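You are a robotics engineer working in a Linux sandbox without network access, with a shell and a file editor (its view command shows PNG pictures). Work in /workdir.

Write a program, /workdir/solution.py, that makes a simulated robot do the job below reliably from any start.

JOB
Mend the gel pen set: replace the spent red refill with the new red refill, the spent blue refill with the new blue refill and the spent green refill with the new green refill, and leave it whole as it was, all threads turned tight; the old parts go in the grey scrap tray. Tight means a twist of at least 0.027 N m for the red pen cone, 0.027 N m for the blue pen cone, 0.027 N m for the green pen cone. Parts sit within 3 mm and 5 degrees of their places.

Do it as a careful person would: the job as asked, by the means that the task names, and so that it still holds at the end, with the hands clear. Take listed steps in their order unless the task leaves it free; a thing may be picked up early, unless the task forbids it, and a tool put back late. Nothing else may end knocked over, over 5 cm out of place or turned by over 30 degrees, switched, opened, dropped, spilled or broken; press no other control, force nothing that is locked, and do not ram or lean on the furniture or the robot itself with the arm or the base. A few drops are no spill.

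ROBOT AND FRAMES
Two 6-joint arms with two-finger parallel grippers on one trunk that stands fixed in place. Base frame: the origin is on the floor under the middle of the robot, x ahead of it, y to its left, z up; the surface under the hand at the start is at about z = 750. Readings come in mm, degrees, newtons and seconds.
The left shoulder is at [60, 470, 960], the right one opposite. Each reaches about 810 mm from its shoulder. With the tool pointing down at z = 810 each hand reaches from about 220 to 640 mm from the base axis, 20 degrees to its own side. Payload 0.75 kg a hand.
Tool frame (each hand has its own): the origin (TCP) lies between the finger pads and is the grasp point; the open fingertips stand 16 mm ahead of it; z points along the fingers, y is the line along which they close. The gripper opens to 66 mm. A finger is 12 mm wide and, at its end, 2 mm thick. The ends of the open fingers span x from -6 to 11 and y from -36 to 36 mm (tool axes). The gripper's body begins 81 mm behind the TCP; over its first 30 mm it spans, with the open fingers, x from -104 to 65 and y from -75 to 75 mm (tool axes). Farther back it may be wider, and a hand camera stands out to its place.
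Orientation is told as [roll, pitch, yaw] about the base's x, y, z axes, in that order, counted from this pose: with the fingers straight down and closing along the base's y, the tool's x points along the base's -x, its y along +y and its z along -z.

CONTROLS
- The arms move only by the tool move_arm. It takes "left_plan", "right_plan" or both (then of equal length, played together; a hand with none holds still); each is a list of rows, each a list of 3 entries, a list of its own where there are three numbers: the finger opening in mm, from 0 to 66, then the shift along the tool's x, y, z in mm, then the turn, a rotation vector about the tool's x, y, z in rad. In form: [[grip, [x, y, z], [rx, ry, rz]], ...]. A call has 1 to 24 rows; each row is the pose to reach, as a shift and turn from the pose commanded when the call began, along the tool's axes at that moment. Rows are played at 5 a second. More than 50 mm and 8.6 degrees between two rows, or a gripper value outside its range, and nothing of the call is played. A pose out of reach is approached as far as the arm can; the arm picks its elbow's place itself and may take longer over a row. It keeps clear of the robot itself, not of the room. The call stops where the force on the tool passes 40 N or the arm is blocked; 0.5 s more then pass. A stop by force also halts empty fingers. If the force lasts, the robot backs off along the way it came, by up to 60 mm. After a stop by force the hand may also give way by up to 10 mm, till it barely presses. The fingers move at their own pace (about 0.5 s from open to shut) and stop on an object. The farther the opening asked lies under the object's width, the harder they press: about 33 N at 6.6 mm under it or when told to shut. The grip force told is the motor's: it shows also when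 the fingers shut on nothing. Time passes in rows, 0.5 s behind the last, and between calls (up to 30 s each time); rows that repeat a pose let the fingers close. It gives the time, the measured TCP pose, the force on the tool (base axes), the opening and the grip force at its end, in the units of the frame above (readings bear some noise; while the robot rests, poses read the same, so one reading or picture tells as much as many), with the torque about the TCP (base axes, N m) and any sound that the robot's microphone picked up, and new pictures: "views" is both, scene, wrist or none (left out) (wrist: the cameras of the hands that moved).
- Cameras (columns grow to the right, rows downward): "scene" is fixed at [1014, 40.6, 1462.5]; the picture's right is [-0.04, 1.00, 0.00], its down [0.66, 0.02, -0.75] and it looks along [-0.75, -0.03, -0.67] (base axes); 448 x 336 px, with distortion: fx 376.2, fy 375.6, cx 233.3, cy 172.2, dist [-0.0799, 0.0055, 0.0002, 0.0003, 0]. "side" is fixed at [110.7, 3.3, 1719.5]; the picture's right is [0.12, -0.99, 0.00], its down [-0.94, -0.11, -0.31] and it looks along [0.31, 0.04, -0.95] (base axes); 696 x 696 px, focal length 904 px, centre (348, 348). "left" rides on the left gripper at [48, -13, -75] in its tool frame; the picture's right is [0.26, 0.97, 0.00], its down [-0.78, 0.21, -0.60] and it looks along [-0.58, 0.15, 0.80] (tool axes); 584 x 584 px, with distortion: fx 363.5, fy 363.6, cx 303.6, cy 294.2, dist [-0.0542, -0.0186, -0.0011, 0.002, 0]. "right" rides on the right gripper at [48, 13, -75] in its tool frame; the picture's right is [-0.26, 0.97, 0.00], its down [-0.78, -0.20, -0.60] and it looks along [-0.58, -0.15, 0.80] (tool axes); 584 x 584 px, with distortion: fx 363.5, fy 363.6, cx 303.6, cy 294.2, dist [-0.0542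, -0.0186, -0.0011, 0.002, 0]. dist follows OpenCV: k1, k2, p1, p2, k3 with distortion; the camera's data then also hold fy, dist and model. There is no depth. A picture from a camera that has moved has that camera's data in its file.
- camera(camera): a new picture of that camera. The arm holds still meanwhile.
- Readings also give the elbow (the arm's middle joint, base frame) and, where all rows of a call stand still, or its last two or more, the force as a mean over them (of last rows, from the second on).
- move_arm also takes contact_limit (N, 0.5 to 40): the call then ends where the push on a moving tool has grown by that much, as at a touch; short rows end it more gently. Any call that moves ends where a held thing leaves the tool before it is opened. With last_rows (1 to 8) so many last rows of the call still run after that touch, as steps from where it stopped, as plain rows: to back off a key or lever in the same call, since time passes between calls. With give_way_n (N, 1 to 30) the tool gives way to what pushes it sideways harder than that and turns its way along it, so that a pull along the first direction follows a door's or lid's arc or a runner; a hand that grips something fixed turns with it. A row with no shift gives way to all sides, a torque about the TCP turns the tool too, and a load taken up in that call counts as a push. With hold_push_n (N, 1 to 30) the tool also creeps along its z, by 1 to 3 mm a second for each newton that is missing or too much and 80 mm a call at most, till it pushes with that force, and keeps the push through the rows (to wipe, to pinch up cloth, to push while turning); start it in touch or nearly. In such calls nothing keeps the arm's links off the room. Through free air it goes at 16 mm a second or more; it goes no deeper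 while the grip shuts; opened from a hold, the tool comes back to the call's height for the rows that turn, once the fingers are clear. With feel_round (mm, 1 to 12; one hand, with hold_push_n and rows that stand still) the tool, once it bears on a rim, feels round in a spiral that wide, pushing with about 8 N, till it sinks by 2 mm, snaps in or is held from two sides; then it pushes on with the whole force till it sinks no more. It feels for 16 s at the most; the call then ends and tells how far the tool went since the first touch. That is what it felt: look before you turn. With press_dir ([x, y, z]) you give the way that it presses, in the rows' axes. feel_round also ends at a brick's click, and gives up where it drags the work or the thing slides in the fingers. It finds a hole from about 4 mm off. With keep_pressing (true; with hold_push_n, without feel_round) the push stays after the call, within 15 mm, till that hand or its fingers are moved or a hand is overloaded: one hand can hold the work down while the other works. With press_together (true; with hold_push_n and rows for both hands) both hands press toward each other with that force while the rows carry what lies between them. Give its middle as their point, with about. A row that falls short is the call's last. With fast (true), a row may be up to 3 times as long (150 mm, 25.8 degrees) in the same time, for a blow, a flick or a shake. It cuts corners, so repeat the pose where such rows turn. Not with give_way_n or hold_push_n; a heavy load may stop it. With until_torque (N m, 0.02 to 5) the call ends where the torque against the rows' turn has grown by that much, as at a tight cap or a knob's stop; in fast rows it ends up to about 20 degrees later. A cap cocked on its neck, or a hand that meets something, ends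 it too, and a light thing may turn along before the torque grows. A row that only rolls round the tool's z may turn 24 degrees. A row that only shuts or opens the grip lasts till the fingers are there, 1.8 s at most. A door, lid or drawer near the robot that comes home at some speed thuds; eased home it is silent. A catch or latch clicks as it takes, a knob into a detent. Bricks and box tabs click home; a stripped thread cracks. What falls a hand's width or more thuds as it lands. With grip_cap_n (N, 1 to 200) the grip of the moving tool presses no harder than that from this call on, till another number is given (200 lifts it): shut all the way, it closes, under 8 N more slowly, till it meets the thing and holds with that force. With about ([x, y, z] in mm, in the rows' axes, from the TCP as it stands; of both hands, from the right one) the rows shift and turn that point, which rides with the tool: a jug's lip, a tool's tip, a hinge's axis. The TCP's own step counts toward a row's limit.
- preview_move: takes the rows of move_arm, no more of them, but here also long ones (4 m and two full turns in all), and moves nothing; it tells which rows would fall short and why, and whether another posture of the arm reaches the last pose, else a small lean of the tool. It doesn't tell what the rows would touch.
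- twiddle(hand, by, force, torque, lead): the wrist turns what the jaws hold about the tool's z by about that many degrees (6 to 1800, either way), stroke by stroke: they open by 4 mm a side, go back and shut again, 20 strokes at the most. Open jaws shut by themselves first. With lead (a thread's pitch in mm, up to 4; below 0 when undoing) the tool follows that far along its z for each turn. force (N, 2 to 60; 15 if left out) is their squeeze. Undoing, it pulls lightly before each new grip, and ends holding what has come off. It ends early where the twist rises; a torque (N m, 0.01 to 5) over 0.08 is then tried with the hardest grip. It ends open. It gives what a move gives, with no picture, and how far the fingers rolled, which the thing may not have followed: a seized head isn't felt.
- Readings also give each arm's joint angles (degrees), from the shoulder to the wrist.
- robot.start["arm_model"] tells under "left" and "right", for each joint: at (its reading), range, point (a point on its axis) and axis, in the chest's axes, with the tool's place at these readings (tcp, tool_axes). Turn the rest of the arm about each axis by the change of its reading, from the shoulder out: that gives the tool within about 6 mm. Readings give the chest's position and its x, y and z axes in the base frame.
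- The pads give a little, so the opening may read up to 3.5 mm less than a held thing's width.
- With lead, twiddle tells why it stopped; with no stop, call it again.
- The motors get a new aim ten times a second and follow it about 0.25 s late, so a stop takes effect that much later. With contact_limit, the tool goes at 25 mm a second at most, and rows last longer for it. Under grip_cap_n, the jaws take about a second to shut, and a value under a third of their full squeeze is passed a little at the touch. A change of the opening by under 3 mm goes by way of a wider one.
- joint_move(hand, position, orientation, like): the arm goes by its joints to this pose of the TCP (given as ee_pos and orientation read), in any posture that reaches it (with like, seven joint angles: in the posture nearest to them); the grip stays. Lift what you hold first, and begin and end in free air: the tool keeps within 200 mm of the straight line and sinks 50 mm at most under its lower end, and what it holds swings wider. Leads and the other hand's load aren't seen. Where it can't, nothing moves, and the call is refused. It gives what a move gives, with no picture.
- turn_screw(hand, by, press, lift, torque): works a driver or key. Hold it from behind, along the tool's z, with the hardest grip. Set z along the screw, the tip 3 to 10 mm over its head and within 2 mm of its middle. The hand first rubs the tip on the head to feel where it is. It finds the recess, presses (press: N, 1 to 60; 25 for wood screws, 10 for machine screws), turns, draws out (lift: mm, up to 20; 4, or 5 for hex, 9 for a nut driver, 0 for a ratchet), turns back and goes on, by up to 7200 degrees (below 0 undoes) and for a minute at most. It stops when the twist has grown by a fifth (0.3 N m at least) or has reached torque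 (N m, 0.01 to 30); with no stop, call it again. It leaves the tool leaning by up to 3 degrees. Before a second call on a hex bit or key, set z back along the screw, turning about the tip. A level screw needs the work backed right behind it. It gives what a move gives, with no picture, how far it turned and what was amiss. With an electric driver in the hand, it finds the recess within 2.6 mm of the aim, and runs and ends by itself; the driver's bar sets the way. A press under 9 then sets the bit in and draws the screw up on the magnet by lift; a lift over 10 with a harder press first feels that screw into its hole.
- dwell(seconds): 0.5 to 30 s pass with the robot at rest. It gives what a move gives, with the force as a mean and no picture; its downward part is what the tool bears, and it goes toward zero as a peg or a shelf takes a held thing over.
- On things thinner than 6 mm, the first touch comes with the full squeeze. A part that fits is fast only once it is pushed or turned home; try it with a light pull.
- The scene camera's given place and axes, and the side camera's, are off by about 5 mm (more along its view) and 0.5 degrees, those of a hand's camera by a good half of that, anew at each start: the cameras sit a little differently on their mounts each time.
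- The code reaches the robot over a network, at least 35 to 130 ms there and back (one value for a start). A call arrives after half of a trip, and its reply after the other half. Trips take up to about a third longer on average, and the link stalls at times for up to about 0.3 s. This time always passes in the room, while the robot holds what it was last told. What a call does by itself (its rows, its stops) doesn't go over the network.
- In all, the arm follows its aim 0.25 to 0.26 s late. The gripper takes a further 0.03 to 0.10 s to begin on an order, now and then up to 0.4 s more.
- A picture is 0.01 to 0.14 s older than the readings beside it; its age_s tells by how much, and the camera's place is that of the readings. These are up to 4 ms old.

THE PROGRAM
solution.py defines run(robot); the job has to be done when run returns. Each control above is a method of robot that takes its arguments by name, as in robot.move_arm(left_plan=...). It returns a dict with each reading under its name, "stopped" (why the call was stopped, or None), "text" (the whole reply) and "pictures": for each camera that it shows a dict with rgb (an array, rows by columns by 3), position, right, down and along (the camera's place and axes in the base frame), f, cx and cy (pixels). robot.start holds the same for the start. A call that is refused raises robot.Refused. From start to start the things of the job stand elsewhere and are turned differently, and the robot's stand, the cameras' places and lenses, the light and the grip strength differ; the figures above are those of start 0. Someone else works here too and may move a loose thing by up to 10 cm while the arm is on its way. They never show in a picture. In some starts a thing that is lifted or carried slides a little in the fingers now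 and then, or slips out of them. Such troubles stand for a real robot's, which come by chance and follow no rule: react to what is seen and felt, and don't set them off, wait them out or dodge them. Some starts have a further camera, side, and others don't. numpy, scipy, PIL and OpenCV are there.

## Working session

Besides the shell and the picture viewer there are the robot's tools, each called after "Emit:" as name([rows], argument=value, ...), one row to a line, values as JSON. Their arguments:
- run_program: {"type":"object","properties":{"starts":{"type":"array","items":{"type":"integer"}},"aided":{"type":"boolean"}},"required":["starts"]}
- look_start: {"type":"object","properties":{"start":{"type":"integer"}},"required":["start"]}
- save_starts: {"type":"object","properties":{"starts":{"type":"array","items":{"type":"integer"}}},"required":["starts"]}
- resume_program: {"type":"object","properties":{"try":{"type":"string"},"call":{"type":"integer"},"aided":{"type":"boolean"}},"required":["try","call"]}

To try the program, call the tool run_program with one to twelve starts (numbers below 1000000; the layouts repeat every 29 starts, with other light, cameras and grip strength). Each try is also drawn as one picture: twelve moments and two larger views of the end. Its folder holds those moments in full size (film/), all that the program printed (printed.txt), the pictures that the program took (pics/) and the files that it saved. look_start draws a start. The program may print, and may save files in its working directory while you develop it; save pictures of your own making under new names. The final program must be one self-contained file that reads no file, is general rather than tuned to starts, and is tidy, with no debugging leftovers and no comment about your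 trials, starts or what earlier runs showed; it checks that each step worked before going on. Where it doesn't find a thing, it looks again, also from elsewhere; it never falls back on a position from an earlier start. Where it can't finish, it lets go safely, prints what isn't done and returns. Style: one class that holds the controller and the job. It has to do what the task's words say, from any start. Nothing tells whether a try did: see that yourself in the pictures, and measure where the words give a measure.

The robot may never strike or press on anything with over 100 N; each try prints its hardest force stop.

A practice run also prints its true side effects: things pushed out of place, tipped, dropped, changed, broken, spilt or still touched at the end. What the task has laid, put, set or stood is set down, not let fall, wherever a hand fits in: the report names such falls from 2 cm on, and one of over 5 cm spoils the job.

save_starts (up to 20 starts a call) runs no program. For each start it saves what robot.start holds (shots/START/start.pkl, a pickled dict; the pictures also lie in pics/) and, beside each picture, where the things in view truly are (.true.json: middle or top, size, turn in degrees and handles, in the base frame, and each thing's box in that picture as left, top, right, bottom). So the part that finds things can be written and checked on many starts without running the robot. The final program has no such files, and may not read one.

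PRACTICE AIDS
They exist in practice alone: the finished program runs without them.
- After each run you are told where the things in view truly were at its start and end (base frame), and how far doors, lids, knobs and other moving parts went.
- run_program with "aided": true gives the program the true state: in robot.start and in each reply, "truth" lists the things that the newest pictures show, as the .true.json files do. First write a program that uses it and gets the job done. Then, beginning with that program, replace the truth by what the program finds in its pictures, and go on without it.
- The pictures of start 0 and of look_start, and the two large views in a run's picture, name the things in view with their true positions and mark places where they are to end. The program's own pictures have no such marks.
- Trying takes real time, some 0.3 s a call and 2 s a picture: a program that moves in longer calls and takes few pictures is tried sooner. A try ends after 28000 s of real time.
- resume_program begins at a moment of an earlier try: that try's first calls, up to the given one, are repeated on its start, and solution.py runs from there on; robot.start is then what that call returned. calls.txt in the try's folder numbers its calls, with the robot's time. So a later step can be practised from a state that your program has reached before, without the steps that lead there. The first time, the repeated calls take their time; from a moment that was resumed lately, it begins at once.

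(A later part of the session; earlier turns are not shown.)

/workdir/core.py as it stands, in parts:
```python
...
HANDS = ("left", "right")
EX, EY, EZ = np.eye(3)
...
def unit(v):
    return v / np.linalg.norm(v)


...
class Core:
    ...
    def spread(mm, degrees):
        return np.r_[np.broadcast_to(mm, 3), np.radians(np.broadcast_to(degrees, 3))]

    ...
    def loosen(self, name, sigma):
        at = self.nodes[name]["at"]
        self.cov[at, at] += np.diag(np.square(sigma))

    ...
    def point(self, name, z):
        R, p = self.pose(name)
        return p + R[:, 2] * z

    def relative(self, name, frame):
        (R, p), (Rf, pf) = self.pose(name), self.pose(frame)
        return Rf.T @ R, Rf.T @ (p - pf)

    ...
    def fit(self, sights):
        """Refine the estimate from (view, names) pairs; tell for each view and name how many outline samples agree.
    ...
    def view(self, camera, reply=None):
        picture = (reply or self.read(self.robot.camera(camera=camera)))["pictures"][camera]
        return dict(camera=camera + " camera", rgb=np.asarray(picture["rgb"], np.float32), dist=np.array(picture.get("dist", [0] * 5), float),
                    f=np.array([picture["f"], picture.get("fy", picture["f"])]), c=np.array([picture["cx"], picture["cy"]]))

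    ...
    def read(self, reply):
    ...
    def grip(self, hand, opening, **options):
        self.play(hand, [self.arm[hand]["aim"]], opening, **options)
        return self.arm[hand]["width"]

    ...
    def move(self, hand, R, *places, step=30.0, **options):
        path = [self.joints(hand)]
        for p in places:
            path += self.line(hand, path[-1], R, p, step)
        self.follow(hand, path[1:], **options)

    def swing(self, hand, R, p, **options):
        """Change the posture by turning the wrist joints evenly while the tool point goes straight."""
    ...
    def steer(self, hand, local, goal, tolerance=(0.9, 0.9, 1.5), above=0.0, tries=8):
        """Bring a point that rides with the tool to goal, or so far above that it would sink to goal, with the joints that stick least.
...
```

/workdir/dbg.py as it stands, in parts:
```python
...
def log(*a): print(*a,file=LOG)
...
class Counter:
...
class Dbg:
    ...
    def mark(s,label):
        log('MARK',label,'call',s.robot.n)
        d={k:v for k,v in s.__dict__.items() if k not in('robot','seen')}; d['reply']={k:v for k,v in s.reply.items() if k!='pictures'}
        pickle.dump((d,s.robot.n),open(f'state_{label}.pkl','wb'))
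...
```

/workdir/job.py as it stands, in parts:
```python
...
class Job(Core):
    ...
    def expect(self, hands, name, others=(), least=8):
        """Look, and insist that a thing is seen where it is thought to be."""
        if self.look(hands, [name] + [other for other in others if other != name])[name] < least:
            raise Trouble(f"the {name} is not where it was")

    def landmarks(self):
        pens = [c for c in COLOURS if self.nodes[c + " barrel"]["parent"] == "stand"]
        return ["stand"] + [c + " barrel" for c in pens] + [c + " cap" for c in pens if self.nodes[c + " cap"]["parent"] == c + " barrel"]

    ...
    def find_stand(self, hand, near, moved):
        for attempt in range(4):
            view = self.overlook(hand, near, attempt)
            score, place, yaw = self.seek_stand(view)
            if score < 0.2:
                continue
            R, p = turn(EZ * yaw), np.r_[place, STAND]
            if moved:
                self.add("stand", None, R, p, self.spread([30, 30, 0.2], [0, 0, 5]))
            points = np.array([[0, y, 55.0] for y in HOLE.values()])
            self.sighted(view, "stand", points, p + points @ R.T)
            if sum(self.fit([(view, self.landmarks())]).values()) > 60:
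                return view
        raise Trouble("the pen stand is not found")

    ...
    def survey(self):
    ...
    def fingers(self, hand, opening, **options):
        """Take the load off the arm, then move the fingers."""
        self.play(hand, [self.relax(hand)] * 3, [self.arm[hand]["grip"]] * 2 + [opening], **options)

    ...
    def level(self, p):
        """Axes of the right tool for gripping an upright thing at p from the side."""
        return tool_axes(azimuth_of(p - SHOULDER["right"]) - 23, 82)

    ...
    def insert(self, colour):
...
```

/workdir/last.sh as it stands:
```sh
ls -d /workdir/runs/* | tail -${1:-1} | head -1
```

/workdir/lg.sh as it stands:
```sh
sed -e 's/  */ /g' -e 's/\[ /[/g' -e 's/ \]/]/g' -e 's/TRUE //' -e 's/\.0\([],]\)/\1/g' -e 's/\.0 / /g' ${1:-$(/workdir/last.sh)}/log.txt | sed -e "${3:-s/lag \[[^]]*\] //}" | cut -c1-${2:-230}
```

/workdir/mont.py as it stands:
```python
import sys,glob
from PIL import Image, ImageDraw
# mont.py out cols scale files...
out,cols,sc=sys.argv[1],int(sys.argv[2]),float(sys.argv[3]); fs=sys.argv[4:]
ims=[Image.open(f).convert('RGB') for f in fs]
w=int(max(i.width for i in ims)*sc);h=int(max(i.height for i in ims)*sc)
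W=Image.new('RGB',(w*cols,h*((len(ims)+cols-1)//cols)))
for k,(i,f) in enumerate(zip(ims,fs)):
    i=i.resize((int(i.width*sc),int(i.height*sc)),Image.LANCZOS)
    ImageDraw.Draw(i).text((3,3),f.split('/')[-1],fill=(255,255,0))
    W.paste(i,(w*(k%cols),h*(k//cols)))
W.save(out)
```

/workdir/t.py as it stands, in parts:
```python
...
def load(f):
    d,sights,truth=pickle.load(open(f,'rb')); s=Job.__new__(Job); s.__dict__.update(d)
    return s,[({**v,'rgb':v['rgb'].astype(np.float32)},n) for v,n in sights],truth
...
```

```bash
cd /workdir && ./lg.sh runs/029_start23 220 's/x/x/' | sed -n '/== screw_on/,/Traceback/p' | grep -v "barrel \[" | cut -c1-210
```

```text
== screw_on red
194 swing l t 218.6 p [285. 173.2 952.1] lag [0.2 -0.9 0.2 -0.1 0.5 -0.1] F [4.5 -7.7 -0.6] T [-0.26, -0.14, 0.05] B 0.2 w 21.4 0.1 
195 move l t 220.2 p [282.8 175.2 829.9] lag [0.3 0.8 0.3 0.1 -0.4 0.1] F [0.7 -1.1 2.7] T [0.14, 0.19, 0.01] B 2.5 w 21.4 0 
 fit043 L:rcone 39/42
 red cone [290, 175, 768] y 105 t 0 est mid [285.1 174. 768.6] tilt [0. 0.]
197 move l t 222.1 p [286.5 176.4 779.1] lag [0.1 0.4 0.7 0.2 -0.6 0.1] F [0.2 -0.8 3.9] T [0.19, 0.23, 0] B 3.5 w 21.4 0.1 
 fit044 L:rcone 23/42
 red cone [290, 175, 768] y 105 t 0 est mid [284.9 174.3 768.6] tilt [0. 0.]
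199 steer l t 223 p [286. 174.2 778.5] lag [0. -1.2 0.1 -0.3 -0. 0.3] F [0.7 -1.1 -5.6] T [-0.02, -0.1, -0.01] B -4.8 w 21.4 0.1 
200 steer l t 223.8 p [284.8 175.1 778.7] lag [0.1 -0.2 0.7 0.1 0.1 -0.] F [1.1 -1.4 -0.3] T [-0.22, -0.16, 0.08] B 1.3 w 21.4 0 
201 steer l t 224.6 p [283.9 176.4 778.9] lag [0.1 -0.3 0.5 0.3 -0.5 0.1] F [-2.3 1.6 -0.4] T [-0.22, -0.12, 0.07] B -1 w 21.4 0 
202 steer l t 225.3 p [284.9 176.2 779.] lag [0.1 -0.2 0.4 0.3 -0.5 -0.2] F [0.1 -1. -0.3] T [0.17, 0.27, 0.05] B -0.7 w 21.4 0.1 
 miss [0. -0.1 -0.5] tilt [-0.7 0.6] steps 4
203 fingersl t 227.2 p [286.1 176.6 779.] lag [-0. -0.3 0.5 0. -0.3 -0.1] F [0.5 -1.9 0.1] T [0.07, -0.05, -0.02] B 0.9 w 8.8 19.3 
204 move l t 228.3 p [286.8 176.5 798.6] lag [0.1 -1.1 -0.1 0. 0.3 -0.1] F [0.1 -0.2 -6.2] T [-0.19, -0.25, -0.02] B -5.3 w 8.8 19.2 
205 move l t 230.1 p [285.7 179.8 948.8] lag [0. -0.7 -0.9 0. 0.4 0.1] F [1. 0.2 -4.] T [-0.06, -0.21, -0.03] B -3.5 w 8.8 19.5 
206 swing l t 232 p [331.4 71.6 945.9] lag [-0. 0.3 -0.7 -0.2 0.5 -0.1] F [-5.9 9.6 -2.5] T [-0.17, -0.18, -0.03] B -2.2 w 8.8 18.9 
207 move l t 233.7 p [332.4 77. 925.3] lag [0. 0.3 0.1 0. -0.2 0.1] F [1.7 -2.3 3.2] T [0.26, 0.11, -0.05] B 2.8 w 8.8 19.3 
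 fit045 L:rcone 28/30 L:rbarr 22/29 R:rcone 11/17 R:rbarr 18/31
 red cone [338, 76, 916] y 106 t 1 est mid [334.3 77.6 915.] tilt [0. 0.5]
210 move l t 234.7 p [331.6 73.8 921.6] lag [-0.1 0.7 -0.9 -0.1 0.1 -0.1] F [-4.1 7.3 -0.6] T [0.17, 0.22, -0.02] B -1.8 w 8.8 19 
 miss [0.4 -0.1 -1.7] tilt [0.4 0.5] steps 1
211 move l t 236.2 p [333.7 73.5 906.3] lag [0. 0.5 0.2 -0. -0.2 -0.1] F [0.3 -0.8 4.4] T [0.26, 0.08, 0] B 4 w 8.8 19.8 
 fit046 L:rcone 21/30 L:rbarr 20/35 R:rcone 8/23 R:rbarr 18/31
 red cone [338, 71, 896] y 106 t 1 est mid [334.1 72.1 895.5] tilt [0.3 0.6]
214 steer l t 237.3 p [333.1 74.8 906.8] lag [-0.1 -0.1 -0.3 -0.4 -0.1 -0.1] F [-4.4 5.6 -2.3] T [-0.2, -0.16, 0.02] B -2.5 w 8.8 19.5 
215 steer l t 238 p [333.2 73.2 907.2] lag [-0. -0.1 -0.1 -0.4 -0.5 0.2] F [-1.4 0.5 0.2] T [0.24, 0.11, -0.05] B -0.5 w 8.8 19.3 
 miss [-0.8 0.1 -6.] tilt [-0.3 0.5] steps 2
 fit047 L:rcone 23/30 L:rbarr 19/34 R:rcone 11/23 R:rbarr 18/31
 red cone [336, 70, 896] y 106 t 2 est mid [333.2 71.5 896.] tilt [0.4 1.]
 miss [-0.8 0.6 -6.3] tilt [-0.2 0.4] steps 0
218 sink l t 239 p [333.5 72.5 905.] lag [-0.1 0.4 -0.2 -0.1 -0. -0.1] F [-4.2 6.9 -0.4] T [-0.23, -0.07, 0.02] B -0.8 w 8.8 19 
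219 sink l t 239.8 p [333. 72.9 902.1] lag [-0. 0.3 -0.1 -0.1 -0.1 -0.] F [-5.8 9.2 -0.3] T [-0.18, -0.15, 0.04] B -1.1 w 8.8 19.1 
220 sink l t 240.6 p [333.2 73.1 901.1] lag [-0.1 0.4 -0.2 -0.2 -0.1 -0.] F [-3.4 5.2 2.] T [0.18, 0.14, -0.05] B 0.8 w 8.8 19.2 
221 sink l t 241.8 p [333.9 72. 900.8] lag [-0.1 0.3 0.4 -0.2 -0.4 -0.] F [-6.4 7.8 3.1] T [-0.14, -0.18, 0.01] B 2.4 w 8.8 19.5 
222 sink l t 243.1 p [333.9 71.8 900.7] lag [-0.1 0.5 0.4 -0.2 -0.4 -0.] F [-5.7 7.5 4.1] T [-0.01, -0.06, -0.02] B 3.1 w 8.8 19.3 
223 sink l t 244.4 p [333.8 71.5 896.9] lag [-0. 0.3 0.4 -0.2 -0.2 -0.] F [-2.8 4.8 4.6] T [-0.05, -0.07, -0.04] B 4.1 w 8.8 19.3 
224 roll l t 250.1 p [335.4 69.3 895.7] lag [-0.2 -0.4 0.3 -0.3 0. 0.2] F [1.4 -0.7 2.] T [-0.18, -0.18, 0.03] B 2.7 w 8.8 19.1 
225 roll l t 254 p [337.9 70.2 892.7] lag [-0.2 -0.6 0. -0.1 -0.1 -0.3] F [2.2 -3. -1.2] T [-0.05, -0.04, -0.01] B -0.6 w 16.5 0.1 
 fit048 L:rcone 33/42 L:rbarr 20/36 R:rcone 3/21 R:rbarr 17/31
 red cone [339, 69, 884] y -168 t 1 est mid [335.2 70.5 883.5] tilt [0.4 0.3]
228 steer l t 255 p [336.3 70.7 892.2] lag [-0.1 -0.2 -0.2 -0.2 0.4 0.] F [0. 0.3 -1.6] T [-0.16, -0.22, 0.02] B -1.1 w 16.5 0 
229 steer l t 255.7 p [335.5 71.3 893.3] lag [-0. -0.1 -0.4 -0.1 0.1 0.1] F [-4. 5.4 -2.4] T [-0.18, -0.19, 0.02] B -2.8 w 16.5 0 
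 miss [0. 0.8 0.] tilt [-1.4 1.5] steps 2
230 roll l t 260.3 p [335.9 69.8 892.3] lag [-0.2 -0.3 0.1 -0.1 0.1 0.2] F [2.9 -3.8 3.5] T [0, -0.05, 0] B 4.2 w 8.4 18.6 
231 roll l t 264.1 p [339.6 69.7 892.2] lag [-0.1 -0.6 0.8 -0.1 -0.5 -0.4] F [4.3 -5.3 1.9] T [0.14, 0.2, 0.03] B 2.3 w 16.6 0.1 
 fit049 L:rcone 27/40 L:rbarr 18/36 R:rcone 6/22 R:rbarr 10/25
 red cone [339, 68, 883] y -70 t 2 est mid [336.1 69.6 882.5] tilt [0.5 0.2]
234 move l t 265.1 p [337.3 70.6 889.1] lag [-0.2 -1.6 0.6 -0.1 -0.2 -0.2] F [8.4 -11.5 -0.4] T [0.25, 0.1, -0.04] B 1.1 w 16.6 0 
235 move l t 265.8 p [336.7 71.5 891.7] lag [-0.1 -1.5 0.4 -0. 0.4 -0.] F [7.2 -9.1 -2.5] T [-0.19, -0.24, 0.01] B -0.3 w 16.6 0.1 
 miss [-0.3 -0.2 0.6] tilt [-1.2 1.2] steps 2
236 roll l t 270.8 p [336.2 70.2 891.6] lag [-0.2 -0.9 0.7 0.1 -0.5 0.7] F [7. -9.3 3.7] T [0.25, 0.07, 0.02] B 4.8 w 9 19.7 
237 roll l t 274.9 p [337.9 71.2 892.9] lag [-0.1 -0.6 0.3 -0.1 -0.1 -0.4] F [3.8 -5.2 0.7] T [0.14, 0.14, -0.01] B 1.2 w 17 0.1 
 fit050 L:rcone 30/42 L:rbarr 22/35 R:rcone 6/26 R:rbarr 12/31
 red cone [339, 69, 882] y 102 t 2 est mid [335.8 70. 882.] tilt [0.5 0.2]
240 steer l t 275.9 p [335. 72.4 892.8] lag [-0. -0.6 0.4 -0.1 -0.1 -0.] F [-0.6 1.9 -0.7] T [-0.16, -0.22, 0.02] B -0.4 w 17 0.1 
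241 steer l t 276.7 p [335.7 72.8 892.6] lag [-0.1 -0.6 0. 0.1 -0.6 -0.] F [-2. 3.2 -1.6] T [0.04, 0.11, 0.05] B -2.3 w 17 0.1 
242 steer l t 277.5 p [336.9 70.4 892.9] lag [-0. -0.6 0.1 -0.3 -0.1 -0.] F [5.5 -6.3 0.2] T [0.27, 0.1, -0.04] B 0.7 w 17 0.1 
243 steer l t 278.2 p [336. 71.6 892.8] lag [-0.1 -0.7 0.2 -0.1 0. 0.] F [-0.6 2. -1.4] T [-0.19, -0.22, 0.02] B -1.1 w 17 0.1 
 miss [0.1 -0. -0.9] tilt [-1.3 2.1] steps 4
244 roll l t 283.9 p [334.5 67.9 895.1] lag [0. -0.7 0.7 0.1 -0.3 0.7] F [2.6 -4.8 -0.7] T [-0.07, -0.05, 0.08] B 0.2 w 8.9 19.1 
245 roll l t 288 p [336.8 68.2 896.8] lag [-0.1 -0.6 0.5 -0.1 -0.3 -0.4] F [3.9 -5. 0.7] T [0.15, 0.02, -0.05] B 1.2 w 17 0 
 fit051 L:rcone 34/42 L:rbarr 17/34 R:rcone 0/19 R:rbarr 0/16
 red cone [336, 68, 882] y 64 t 4 est mid [334.1 70.9 881.4] tilt [0.5 0.2]
248 move l t 289 p [334.5 72.1 892.8] lag [-0.3 -1.4 0.5 0. -0.4 -0.1] F [7.7 -11.7 -1.1] T [0.21, 0.14, -0.04] B 0.2 w 17 0.1 
249 steer l t 289.7 p [333.7 73. 889.2] lag [-0.1 0.3 -0.1 -0.1 0.2 0.] F [2. -3.3 1.1] T [0.22, 0.07, -0.04] B 1.2 w 17 0.1 
250 move l t 290.5 p [334.5 72.2 894.] lag [-0.1 -0.5 -0.1 -0.1 -0.3 -0.] F [-3.2 6.2 -2.2] T [-0.14, -0.18, 0.05] B -2.6 w 17 0.1 
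251 move l t 291.3 p [334.6 71.8 891.2] lag [-0.1 0.4 0.3 -0.1 -0.1 0.1] F [1.6 -1.8 3.4] T [0.21, 0.15, -0.02] B 3.2 w 17 0.1 
 miss [-0.5 0.5 0.] tilt [-0.1 2.5] steps 4
252 roll l t 295.8 p [334.2 70.3 892.3] lag [-0.2 -0.6 0.6 -0. -0.4 0.8] F [4.7 -6.9 4.] T [0.13, 0.13, 0.02] B 4.7 w 8.7 20.4 
253 roll l t 299.8 p [336.1 69.9 894.2] lag [-0. -0.4 0.6 -0.2 -0.4 -0.2] F [1.8 -3.4 0.7] T [0.08, -0.04, 0] B 1.1 w 17.1 0.2 
 fit052 L:rcone 36/42 L:rbarr 15/32 R:rcone 0/20 R:rbarr 0/16
 red cone [337, 68, 882] y 63 t 4 est mid [334.5 70.7 881.3] tilt [0.5 0.2]
256 move l t 300.8 p [335.2 71.2 891.2] lag [-0.1 -1.5 0.9 -0. -0.6 0.1] F [7.4 -10.4 -0.5] T [0.21, 0.11, -0.07] B 0.7 w 17.1 0 
 miss [-0.7 0.8 0.] tilt [0.1 2.9] steps 1
257 roll l t 306.8 p [333.9 70.6 891.] lag [-0.2 -0.6 0.4 -0.1 -0.3 0.4] F [4.5 -6.6 2.3] T [0.22, 0.13, 0.07] B 2.9 w 9 19.2 
258 roll l t 310.7 p [335. 71.7 889.6] lag [-0.1 -0.6 0.3 -0. -0.1 -0.6] F [4.4 -5.3 -0.6] T [0.08, -0.02, -0.02] B 0.2 w 16.8 0.2 
 fit053 L:rcone 32/42 L:rbarr 15/32 R:rcone 1/20 R:rbarr 0/16
 red cone [336, 68, 882] y 63 t 4 est mid [333.7 71.3 881.3] tilt [0.6 0.1]
261 steer l t 311.7 p [335. 71.9 889.9] lag [-0.1 -0.6 0. -0.4 0.2 0.2] F [2.5 -3.2 -2.] T [-0.11, -0.15, -0.03] B -1.1 w 16.8 0.1 
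262 steer l t 312.5 p [333.7 71. 890.] lag [-0.1 -0.6 -0. -0.2 0.3 0.2] F [2.4 -2.4 -1.2] T [-0.13, -0.18, 0] B -0.3 w 16.8 0.1 
263 steer l t 313.2 p [333.5 73.5 890.1] lag [-0.1 -0.6 -0.1 -0.1 0.1 -0.1] F [-2.2 3.5 -1.7] T [-0.26, -0.13, 0.04] B -1.7 w 16.8 0 
264 steer l t 314 p [333.6 73.4 890.2] lag [-0.1 -0.6 -0.2 -0.5 -0.3 0.1] F [-1.3 1.8 -1.] T [0.19, 0.07, -0.06] B -1.7 w 16.8 0.1 
265 steer l t 314.9 p [333.7 71.8 890.1] lag [-0.1 -0.6 0.3 -0.3 -0.1 -0.] F [3.6 -4.3 0.3] T [0.08, -0.07, 0.01] B 1 w 16.8 0 
 miss [0.1 0.8 1.1] tilt [-0.1 3.1] steps 5
266 roll l t 321 p [332.8 71.5 890.5] lag [-0.2 -0.5 0.3 -0.3 0. 0.9] F [6.9 -9.1 3.1] T [0.16, 0.12, 0.02] B 4.2 w 9.2 19.7 
267 roll l t 324.8 p [333.3 72.8 890.5] lag [-0. -0.4 0.1 -0.1 0. -0.3] F [4.9 -6. 1.4] T [0.16, 0.2, -0.01] B 1.9 w 17.1 0.1 
 fit054 L:rcone 32/42 L:rbarr 15/32 R:rcone 4/24 R:rbarr 0/16
 red cone [336, 68, 882] y 63 t 4 est mid [333.2 71.6 881.8] tilt [0.5 0.1]
 miss [0.4 0.1 0.6] tilt [0. 3.5] steps 0
270 roll l t 327 p [334.6 74.4 890.4] lag [0. 0. 0. 0. 0. 0.] F [5.3 -4.8 2.5] T [0.25, 0.17, -0.05] B 2.8 w 8.9 19.1 stopped in row 5 (left hand): the torque grew by the amount asked; the 
271 roll l t 328.7 p [332.1 73. 890.9] lag [0.1 -0. -0.6 0.1 0.3 2.] F [-4.9 5.7 -3.] T [-0.31, -0.18, 0.18] B -3.3 w 8.8 18.8 
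272 roll l t 330.9 p [329.2 75.8 887.9] lag [-0.1 -1.2 0.7 -0.1 -0.5 0.3] F [7.5 -9.6 -1.] T [0.12, 0.09, -0.03] B 0.4 w 16.8 0.1 
 fit055 L:rcone 36/42 L:rbarr 15/28 R:rcone 8/26 R:rbarr 0/16
 red cone [334, 69, 882] y 64 t 4 est mid [331.1 72.9 882.2] tilt [0.4 0.]
275 move l t 331.9 p [329.1 74.4 893.9] lag [0.2 0.5 -0.4 -0.2 0. 0.6] F [-5.8 8.3 -0.7] T [-0.18, -0.18, 0] B -1.5 w 16.8 0 
276 steer l t 332.6 p [331. 73.5 893.6] lag [0. 0.5 0.5 0. -0.3 0.4] F [1. -1.2 3.5] T [0.15, 0.26, 0.02] B 3.1 w 16.8 0 
277 steer l t 333.4 p [330.6 73.7 892.3] lag [0.1 0.6 0.3 -0.2 -0.3 0.8] F [0.6 -2. 3.8] T [0.19, 0.18, -0.04] B 3.5 w 16.8 0.2 
 miss [0.6 0.2 -0.2] tilt [-0.3 4.2] steps 3
Traceback (most recent call last):
```

```bash
cd /workdir && cat t.py | head -30; cat > u.py <<'E'
import sys; sys.path.insert(0,'/workdir')
from dbg import *
from job import *
import glob
class Y(Dbg,Job): pass
def st(f):
    s=Y.__new__(Y); d,n=pickle.load(open(f,'rb')); s.__dict__.update(d); return s
for r in sorted(glob.glob('runs/029_*')):
    for f in sorted(glob.glob(r+'/state_*')):
        if any(k in f for k in('grip_barrel','to_work','uncap','failed')):
            s=st(f); R,p=s.relative('red barrel','right')
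            t=(0-p[0])/R[0,2]; at=p+R[:,2]*t
            print(f[5:],'h at x=0: %.1f'%t,at.round(1),'w',s.arm['right']['width'], s.reply['right_grip_force'])
E
python u.py; cat runs/029_start23/printed.txt | tail
```

```text
import pickle,glob,sys
from job import *
np.set_printoptions(precision=1,suppress=True,linewidth=220)
def load(f):
    d,sights,truth=pickle.load(open(f,'rb')); s=Job.__new__(Job); s.__dict__.update(d)
    return s,[({**v,'rgb':v['rgb'].astype(np.float32)},n) for v,n in sights],truth
for r in sorted(glob.glob('runs/028*')):
    for f,h in (('001','left'),('005','right')):
        s,sights,truth=load(f'{r}/fit{f}.pkl'); s.fit(sights)
        y=[t['centre'][1] for t in truth if t['name']=='blue pen barrel'][0]
        for _ in range(2):
            for c in ('red','green'):
                s.assume('stand',HOLE[c]*EY,EX,460,.05); s.assume('stand',HOLE[c]*EY,EY,y+HOLE[c],.05)
        s.fit(sights)
        R,p=s.pose(h); R0,p0,_=forward(h,s.arm[h]['q'])
        print(r[-8:],h[0],'dp',p-p0,'tool',R0.T@(p-p0),'rot',np.degrees(turn_of(R0.T@R)),'dq',np.degrees(s.nodes[h]['dq']),'q',np.degrees(s.arm[h]['q']).round())
for r in ('019_start1','019_start2','021_start1'):
  for f in sorted(glob.glob(f'runs/{r}/state*')):
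    s=Job.__new__(Job); s.__dict__.update(pickle.load(open(f,'rb'))[0])
    if any(k in f for k in('work','uncapped','back','fetched')):
      for h in HANDS:
        R,p=s.pose(h); R0,p0,_=forward(h,s.arm[h]['q'])
        print(f[5:-4].replace('state_',''),h[0],'dp',p-p0,'tool',R0.T@(p-p0),'rot',np.degrees(turn_of(R0.T@R)),'dq',np.degrees(s.nodes[h]['dq']),'q',np.degrees(s.arm[h]['q']).round())
029_start1/state_failed.pkl h at x=0: 85.1 [0.  0.6 7.3] w 26.2 0.0
029_start15/state_02_grip_barrel.pkl h at x=0: 85.4 [ 0.  -0.   6.5] w 8.7 33.1Traceback (most recent call last):
  File "/workdir/u.py", line 13, in <module>
    print(f[5:],'h at x=0: %.1f'%t,at.round(1),'w',s.arm['right']['width'], s.reply['right_grip_force'])
                                                                            ~~~~~~~^^^^^^^^^^^^^^^^^^^^
KeyError: 'right_grip_force'
```

```bash
cd /workdir && python mont.py m.png 3 0.55 runs/029_start2/fit028_right.jpg runs/029_start20/fit028_right.jpg runs/029_start2/fit029_left.jpg runs/029_start23/fit048_right.jpg runs/029_start23/fit052_right.jpg runs/029_start23/fit052_left.jpg
```

```text
(no output)
```

View /workdir/m.png

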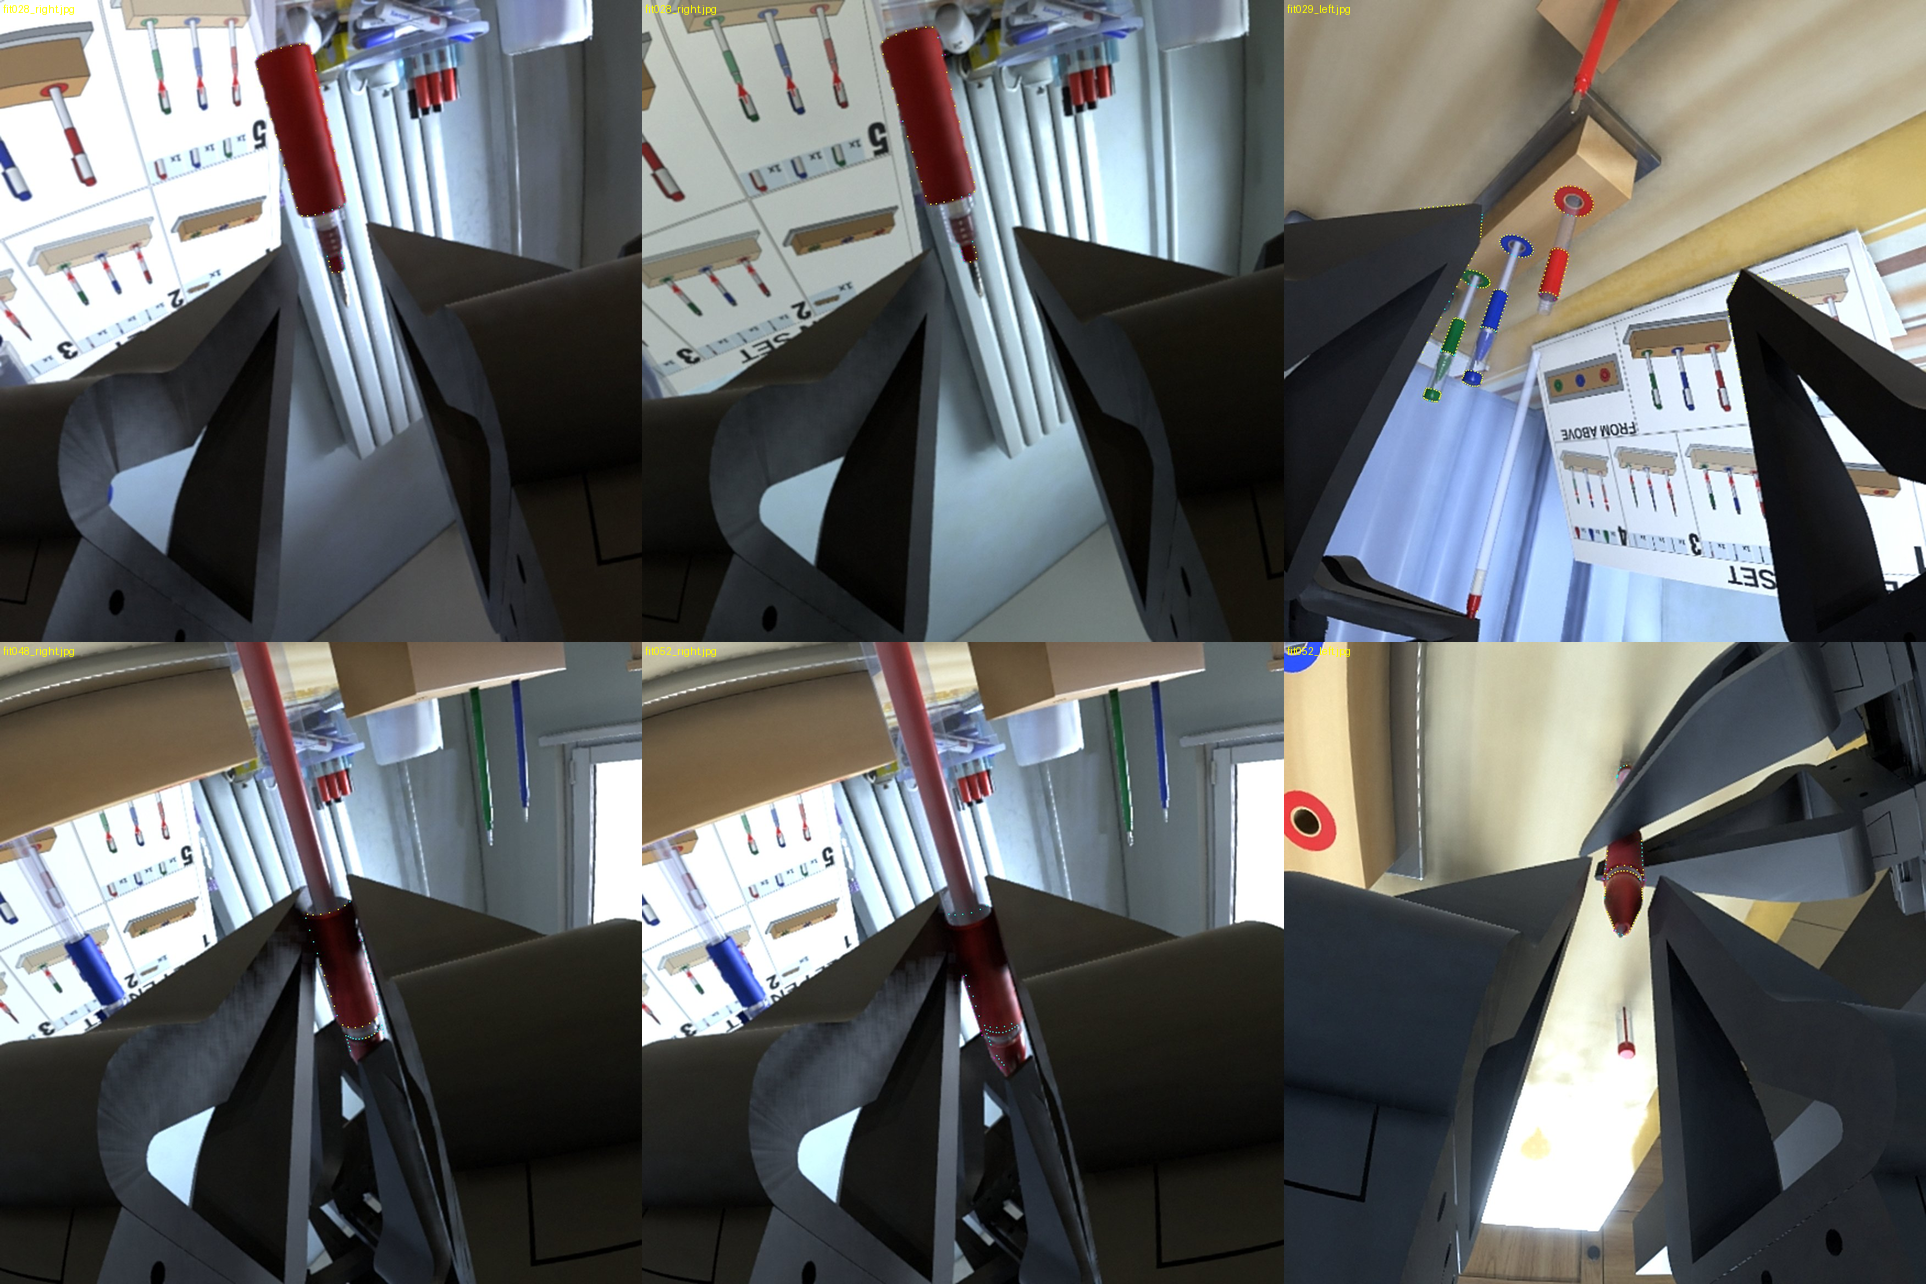

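```bash
cd /workdir && sed -i "s/, s.reply\['right_grip_force'\])/, s.nodes['right camera']['p'].round(1))/" u.py && python u.py | grep -v "uncap"; grep -h "fingers" runs/019_start*/log.txt runs/02[0-7]_start*/log.txt | sed 's/.*fingers\(.\).* w /\1 w /' | tr '\n' ';'; cat runs/029_start20/calls.txt | sed -n 14,18p | cut -c1-300
```

```text
029_start1/state_failed.pkl h at x=0: 85.1 [0.  0.6 7.3] w 26.2 [ 46.3  16.  -72.7]
029_start15/state_02_grip_barrel.pkl h at x=0: 85.4 [ 0.  -0.   6.5] w 8.7 [ 48.4  16.1 -74.6]
029_start15/state_failed.pkl h at x=0: 85.9 [ 0.  -0.   5.6] w 8.7 [ 47.7  15.5 -73.5]
029_start2/state_02_grip_barrel.pkl h at x=0: 83.8 [ 0.  -0.   7.4] w 10.0 [ 47.   12.4 -74. ]
029_start2/state_03_to_work.pkl h at x=0: 84.2 [ 0.  -0.   6.8] w 10.0 [ 46.5  12.5 -73.3]
029_start2/state_failed.pkl h at x=0: 266.2 [ 0.   0.9 11.4] w 2.4 [ 45.3  11.9 -73.2]
029_start20/state_02_grip_barrel.pkl h at x=0: 86.3 [0.  0.  4.8] w 8.4 [ 46.6  17.3 -72.1]
029_start20/state_03_to_work.pkl h at x=0: 86.0 [0.  0.5 4.2] w 8.4 [ 45.9  11.9 -71.2]
029_start20/state_failed.pkl h at x=0: 133.3 [ 0.   0.4 11.4] w 19.4 [ 44.5  11.2 -70.3]
029_start23/state_02_grip_barrel.pkl h at x=0: 85.0 [ 0.  -0.   6.2] w 10.1 [ 47.8  12.4 -73.3]
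029_start23/state_03_to_work.pkl h at x=0: 85.3 [0.  0.1 6. ] w 10.1 [ 47.4  12.5 -73.1]
029_start23/state_09_grip_barrel.pkl h at x=0: 87.2 [0.  0.  5.6] w 9.9 [ 46.4  12.3 -72.8]
029_start23/state_10_to_work.pkl h at x=0: 87.3 [0.  0.2 5.1] w 9.9 [ 46.3  12.3 -72.6]
029_start23/state_failed.pkl h at x=0: 87.6 [0.  0.2 4.4] w 7.7 [ 46.   12.3 -72.3]
029_start7/state_02_grip_barrel.pkl h at x=0: 85.4 [ 0.  -0.   7.5] w 10.2 [ 47.8   8.9 -75.3]
029_start7/state_03_to_work.pkl h at x=0: 86.1 [ 0.  -0.4  6.5] w 10.1 [ 47.2  11.3 -74.1]
029_start7/state_failed.pkl h at x=0: 266.5 [ 0.   0.7 11.1] w 2.2 [ 46.3  10.8 -74.1]
14 24.0 s move_arm
15 25.6 s move_arm
16 26.7 s move_arm
17 28.3 s move_arm
18 28.3 s camera
```

```bash
cd /workdir && python - <<'E'
import cv2,numpy as np
ims=[]
for s in (1,15,20,2,7,23):
    import glob
    fs=sorted(glob.glob(f'runs/029_start{s}/fit008_right.jpg'))
    if not fs: continue
    im=cv2.imread(fs[0])[330:900,380:820].astype(np.float32)
    im=(255*(im/255)**0.55).astype(np.uint8); cv2.putText(im,str(s),(5,25),0,1,(0,255,255),2); ims.append(im)
cv2.imwrite('m.png',np.hstack(ims))
E
```

```text
(no output)
```

View /workdir/m.png

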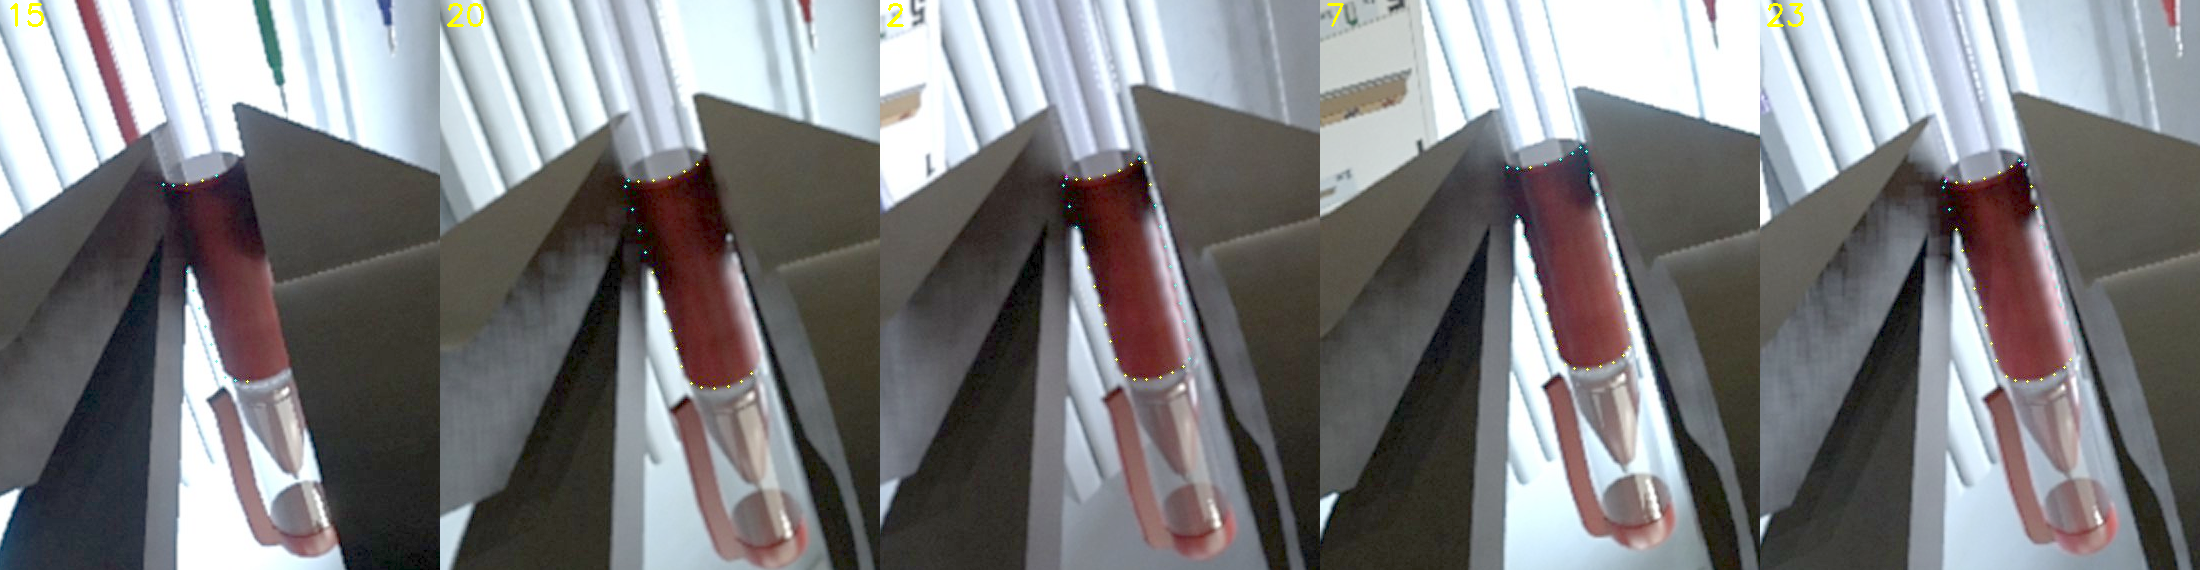

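```bash
cd /workdir && cp core.py old/core29.py && cp job.py old/job29.py && python - <<'E'
s=open('job.py').read()
s=s.replace("""            if sum(self.fit([(view, self.landmarks())]).values()) > 60:
                return view""","""            if sum(self.fit([(view, self.landmarks())]).values()) > 60:
                self.fit([(view, [hand])])
                return view""")
open('job.py','w').write(s)
E
cp solution.py full.py
cat > solution.py <<'E'
import sys; sys.path.insert(0,'/workdir')
from dbg import *
from job import *
import traceback
@marked
class X(Dbg,Job): pass
def run(robot):
    s=X(Counter(robot)); s.standing=None
    try:
        s.survey()
        log('CAM',[s.nodes[h+' camera']['p'] for h in HANDS])
        barrel='red barrel'; self=s
        R = self.level(self.point(barrel, 82))
        back = unit(R[:, 2] * [-1, -1, 0])
        self.swing("right", R, self.point(barrel, 82) + back * 70 + 110 * EZ)
        self.move("right", R, self.point(barrel, 92) + back * 70, self.point(barrel, 92) + back * 45)
        self.expect(["right"], barrel, self.landmarks())
        log('CAM',[s.nodes[h+' camera']['p'] for h in HANDS])
        s.grip('right',24)
        for h in (82,88,95):
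            for z in (13,10,7,4,0,-4):
                P=np.array([3,0,z])
                self.move("right", R, self.point(barrel, h) - R @ P, step=15)
                self.loosen(barrel,s.spread([.5,.5,0],[.5,.5,0]))
                self.expect(["right"], barrel, self.landmarks())
                self.steer("right", P, self.point(barrel, h), (1., 0.9, 1.2))
                Rr,p=s.relative(barrel,'right'); t=(3-p[0])/Rr[0,2]; at=p+Rr[:,2]*t
                s.fingers('right',0); w=s.arm['right']['width']; f=s.reply['right_grip_force']
                if h==88: s.view('right')
                s.fingers('right',24)
                log('GRIP',h,z,'h %.1f'%t,at.round(1),'tilt',np.degrees(Rr[1,2]).round(1),'w',w,f)
        log('CAM',[s.nodes[h+' camera']['p'] for h in HANDS])
    except Exception:
        log(traceback.format_exc()); s.mark('failed')
E
```

```text
(no output)
```

Emit:
run_program(starts=[1,20,7], aided=true)

```text
start 1: the program ran to its end; ended at 108 s after 117 calls; force stops 0; side effects: none; picture: runs/030_start1/film.png
truly, at the start (base frame, mm): red pen barrel middle [460.0, 0.0, 827.0], turned -90.0 degrees; new red refill middle [400.0, 100.0, 823.0], turned -90.0 degrees; blue pen barrel middle [460.0, -70.0, 827.0], turned -90.0 degrees; new blue refill middle [400.0, 200.0, 823.0], turned -90.0 degrees; green pen barrel middle [460.0, -140.0, 827.0], turned -90.0 degrees; new green refill middle [400.0, 150.0, 823.0], turned -90.0 degrees; red pen cone middle [460.0, 0.0, 890.0], turned -90.0 degrees; red pen cap middle [460.0, -1.0, 897.0], turned -90.0 degrees; blue pen cone middle [460.0, -70.0, 890.0], turned -90.0 degrees; blue pen cap middle [460.0, -72.0, 897.0], turned -90.0 degrees; green pen cone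 middle [460.0, -140.0, 890.0], turned -90.0 degrees; green pen cap middle [460.0, -141.0, 897.0], turned -90.0 degrees; spent red refill middle [460.0, 0.0, 839.0], turned -90.0 degrees; spent green refill middle [460.0, -140.0, 839.0], turned -90.0 degrees; grey scrap tray top [390.0, -305.0, 763.0], turned -90.0 degrees; gel pen work board middle [400.0, -70.0, 774.0], turned -90.0 degrees
truly, at the end (base frame, mm): red pen barrel middle [460.0, 0.0, 827.0], turned -88.0 degrees; new red refill middle [400.0, 100.0, 823.0], turned -90.0 degrees; blue pen barrel middle [460.0, -70.0, 827.0], turned -90.0 degrees; new blue refill middle [400.0, 200.0, 823.0], turned -90.0 degrees; green pen barrel middle [460.0, -140.0, 827.0], turned -90.0 degrees; new green refill middle [400.0, 150.0, 823.0], turned -90.0 degrees; red pen cone middle [460.0, 0.0, 890.0], turned -88.0 degrees; red pen cap middle [461.0, -1.0, 897.0], turned -88.0 degrees; blue pen cone middle [460.0, -70.0, 890.0], turned -90.0 degrees; blue pen cap middle [460.0, -72.0, 897.0], turned -90.0 degrees; green pen cone middle [460.0, -140.0, 890.0], turned -90.0 degrees; green pen cap middle [460.0, -142.0, 897.0], turned -90.0 degrees; spent red refill middle [460.0, 0.0, 839.0], turned -75.0 degrees; spent blue refill middle [460.0, -70.0, 839.0], turned -90.0 degrees; spent green refill middle [460.0, -140.0, 839.0], turned -90.0 degrees; grey scrap tray top [390.0, -305.0, 763.0], turned -90.0 degrees

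start 20: the program ran to its end; ended at 103 s after 110 calls; force stops 0; side effects: none; picture: runs/030_start20/film.png
truly, at the start (base frame, mm): red pen barrel middle [460.0, 100.0, 827.0], turned -90.0 degrees; new red refill middle [400.0, 200.0, 823.0], turned -90.0 degrees; blue pen barrel middle [460.0, 30.0, 827.0], turned -90.0 degrees; new blue refill middle [400.0, 300.0, 823.0], turned -90.0 degrees; green pen barrel middle [460.0, -40.0, 827.0], turned -90.0 degrees; new green refill middle [400.0, 250.0, 823.0], turned -90.0 degrees; red pen cone middle [460.0, 100.0, 890.0], turned -90.0 degrees; red pen cap middle [460.0, 99.0, 897.0], turned -90.0 degrees; blue pen cone middle [460.0, 30.0, 890.0], turned -90.0 degrees; blue pen cap middle [460.0, 28.0, 897.0], turned -90.0 degrees; green pen cone middle [460.0, -40.0, 890.0], turned -90.0 degrees; green pen cap middle [460.0, -41.0, 897.0], turned -90.0 degrees; spent red refill middle [460.0, 100.0, 839.0], turned -90.0 degrees; spent blue refill middle [460.0, 30.0, 839.0], turned -90.0 degrees; spent green refill middle [460.0, -40.0, 839.0], turned -90.0 degrees; grey scrap tray top [390.0, -205.0, 763.0], turned -90.0 degrees
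truly, at the end (base frame, mm): red pen barrel middle [460.0, 100.0, 827.0], turned -86.0 degrees; new red refill middle [400.0, 200.0, 823.0], turned -90.0 degrees; blue pen barrel middle [460.0, 30.0, 827.0], turned -90.0 degrees; new blue refill middle [400.0, 300.0, 823.0], turned -90.0 degrees; green pen barrel middle [460.0, -40.0, 827.0], turned -90.0 degrees; new green refill middle [400.0, 250.0, 823.0], turned -90.0 degrees; red pen cone middle [460.0, 100.0, 890.0], turned -86.0 degrees; red pen cap middle [460.0, 99.0, 897.0], turned -86.0 degrees; blue pen cone middle [460.0, 30.0, 890.0], turned -90.0 degrees; blue pen cap middle [460.0, 29.0, 897.0], turned -90.0 degrees; green pen cone middle [460.0, -40.0, 890.0], turned -90.0 degrees; green pen cap middle [460.0, -41.0, 897.0], turned -90.0 degrees; spent red refill middle [461.0, 100.0, 839.0], turned -90.0 degrees; spent blue refill middle [460.0, 30.0, 839.0], turned -90.0 degrees; spent green refill middle [460.0, -40.0, 839.0], turned -90.0 degrees; grey scrap tray top [390.0, -205.0, 763.0], turned -90.0 degrees

start 7: the program ran to its end; ended at 107 s after 113 calls; force stops 0; side effects: none; picture: runs/030_start7/film.png
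truly, at the start (base frame, mm): red pen barrel middle [460.0, 100.0, 827.0], turned -90.0 degrees; new red refill middle [400.0, 200.0, 823.0], turned -90.0 degrees; blue pen barrel middle [460.0, 30.0, 827.0], turned -90.0 degrees; new blue refill middle [400.0, 300.0, 823.0], turned -90.0 degrees; green pen barrel middle [460.0, -40.0, 827.0], turned -90.0 degrees; new green refill middle [400.0, 250.0, 823.0], turned -90.0 degrees; red pen cone middle [460.0, 100.0, 890.0], turned -90.0 degrees; red pen cap middle [460.0, 99.0, 897.0], turned -90.0 degrees; blue pen cap middle [460.0, 28.0, 897.0], turned -90.0 degrees; green pen cone middle [460.0, -40.0, 890.0], turned -90.0 degrees; green pen cap middle [460.0, -41.0, 897.0], turned -90.0 degrees; spent red refill middle [460.0, 100.0, 839.0], turned -90.0 degrees; spent green refill middle [460.0, -40.0, 839.0], turned -90.0 degrees; grey scrap tray top [390.0, -205.0, 763.0], turned -90.0 degrees; gel pen work board middle [400.0, 30.0, 774.0], turned -90.0 degrees; pen stand middle [460.0, 30.0, 781.0], turned -90.0 degrees
truly, at the end (base frame, mm): red pen barrel middle [460.0, 100.0, 827.0], turned -88.0 degrees; new red refill middle [400.0, 200.0, 823.0], turned -90.0 degrees; blue pen barrel middle [460.0, 30.0, 827.0], turned -90.0 degrees; new blue refill middle [400.0, 300.0, 823.0], turned -90.0 degrees; green pen barrel middle [460.0, -40.0, 827.0], turned -90.0 degrees; new green refill middle [400.0, 250.0, 823.0], turned -90.0 degrees; red pen cone middle [461.0, 100.0, 890.0], turned -88.0 degrees; red pen cap middle [461.0, 99.0, 897.0], turned -88.0 degrees; blue pen cone middle [460.0, 30.0, 890.0], turned -90.0 degrees; blue pen cap middle [460.0, 29.0, 897.0], turned -90.0 degrees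; green pen cone middle [460.0, -40.0, 890.0], turned -90.0 degrees; green pen cap middle [460.0, -41.0, 897.0], turned -90.0 degrees; spent red refill middle [461.0, 101.0, 839.0], turned -90.0 degrees; spent blue refill middle [460.0, 30.0, 839.0], turned -90.0 degrees; spent green refill middle [460.0, -40.0, 839.0], turned -90.0 degrees; grey scrap tray top [390.0, -205.0, 763.0], turned -90.0 degrees
```

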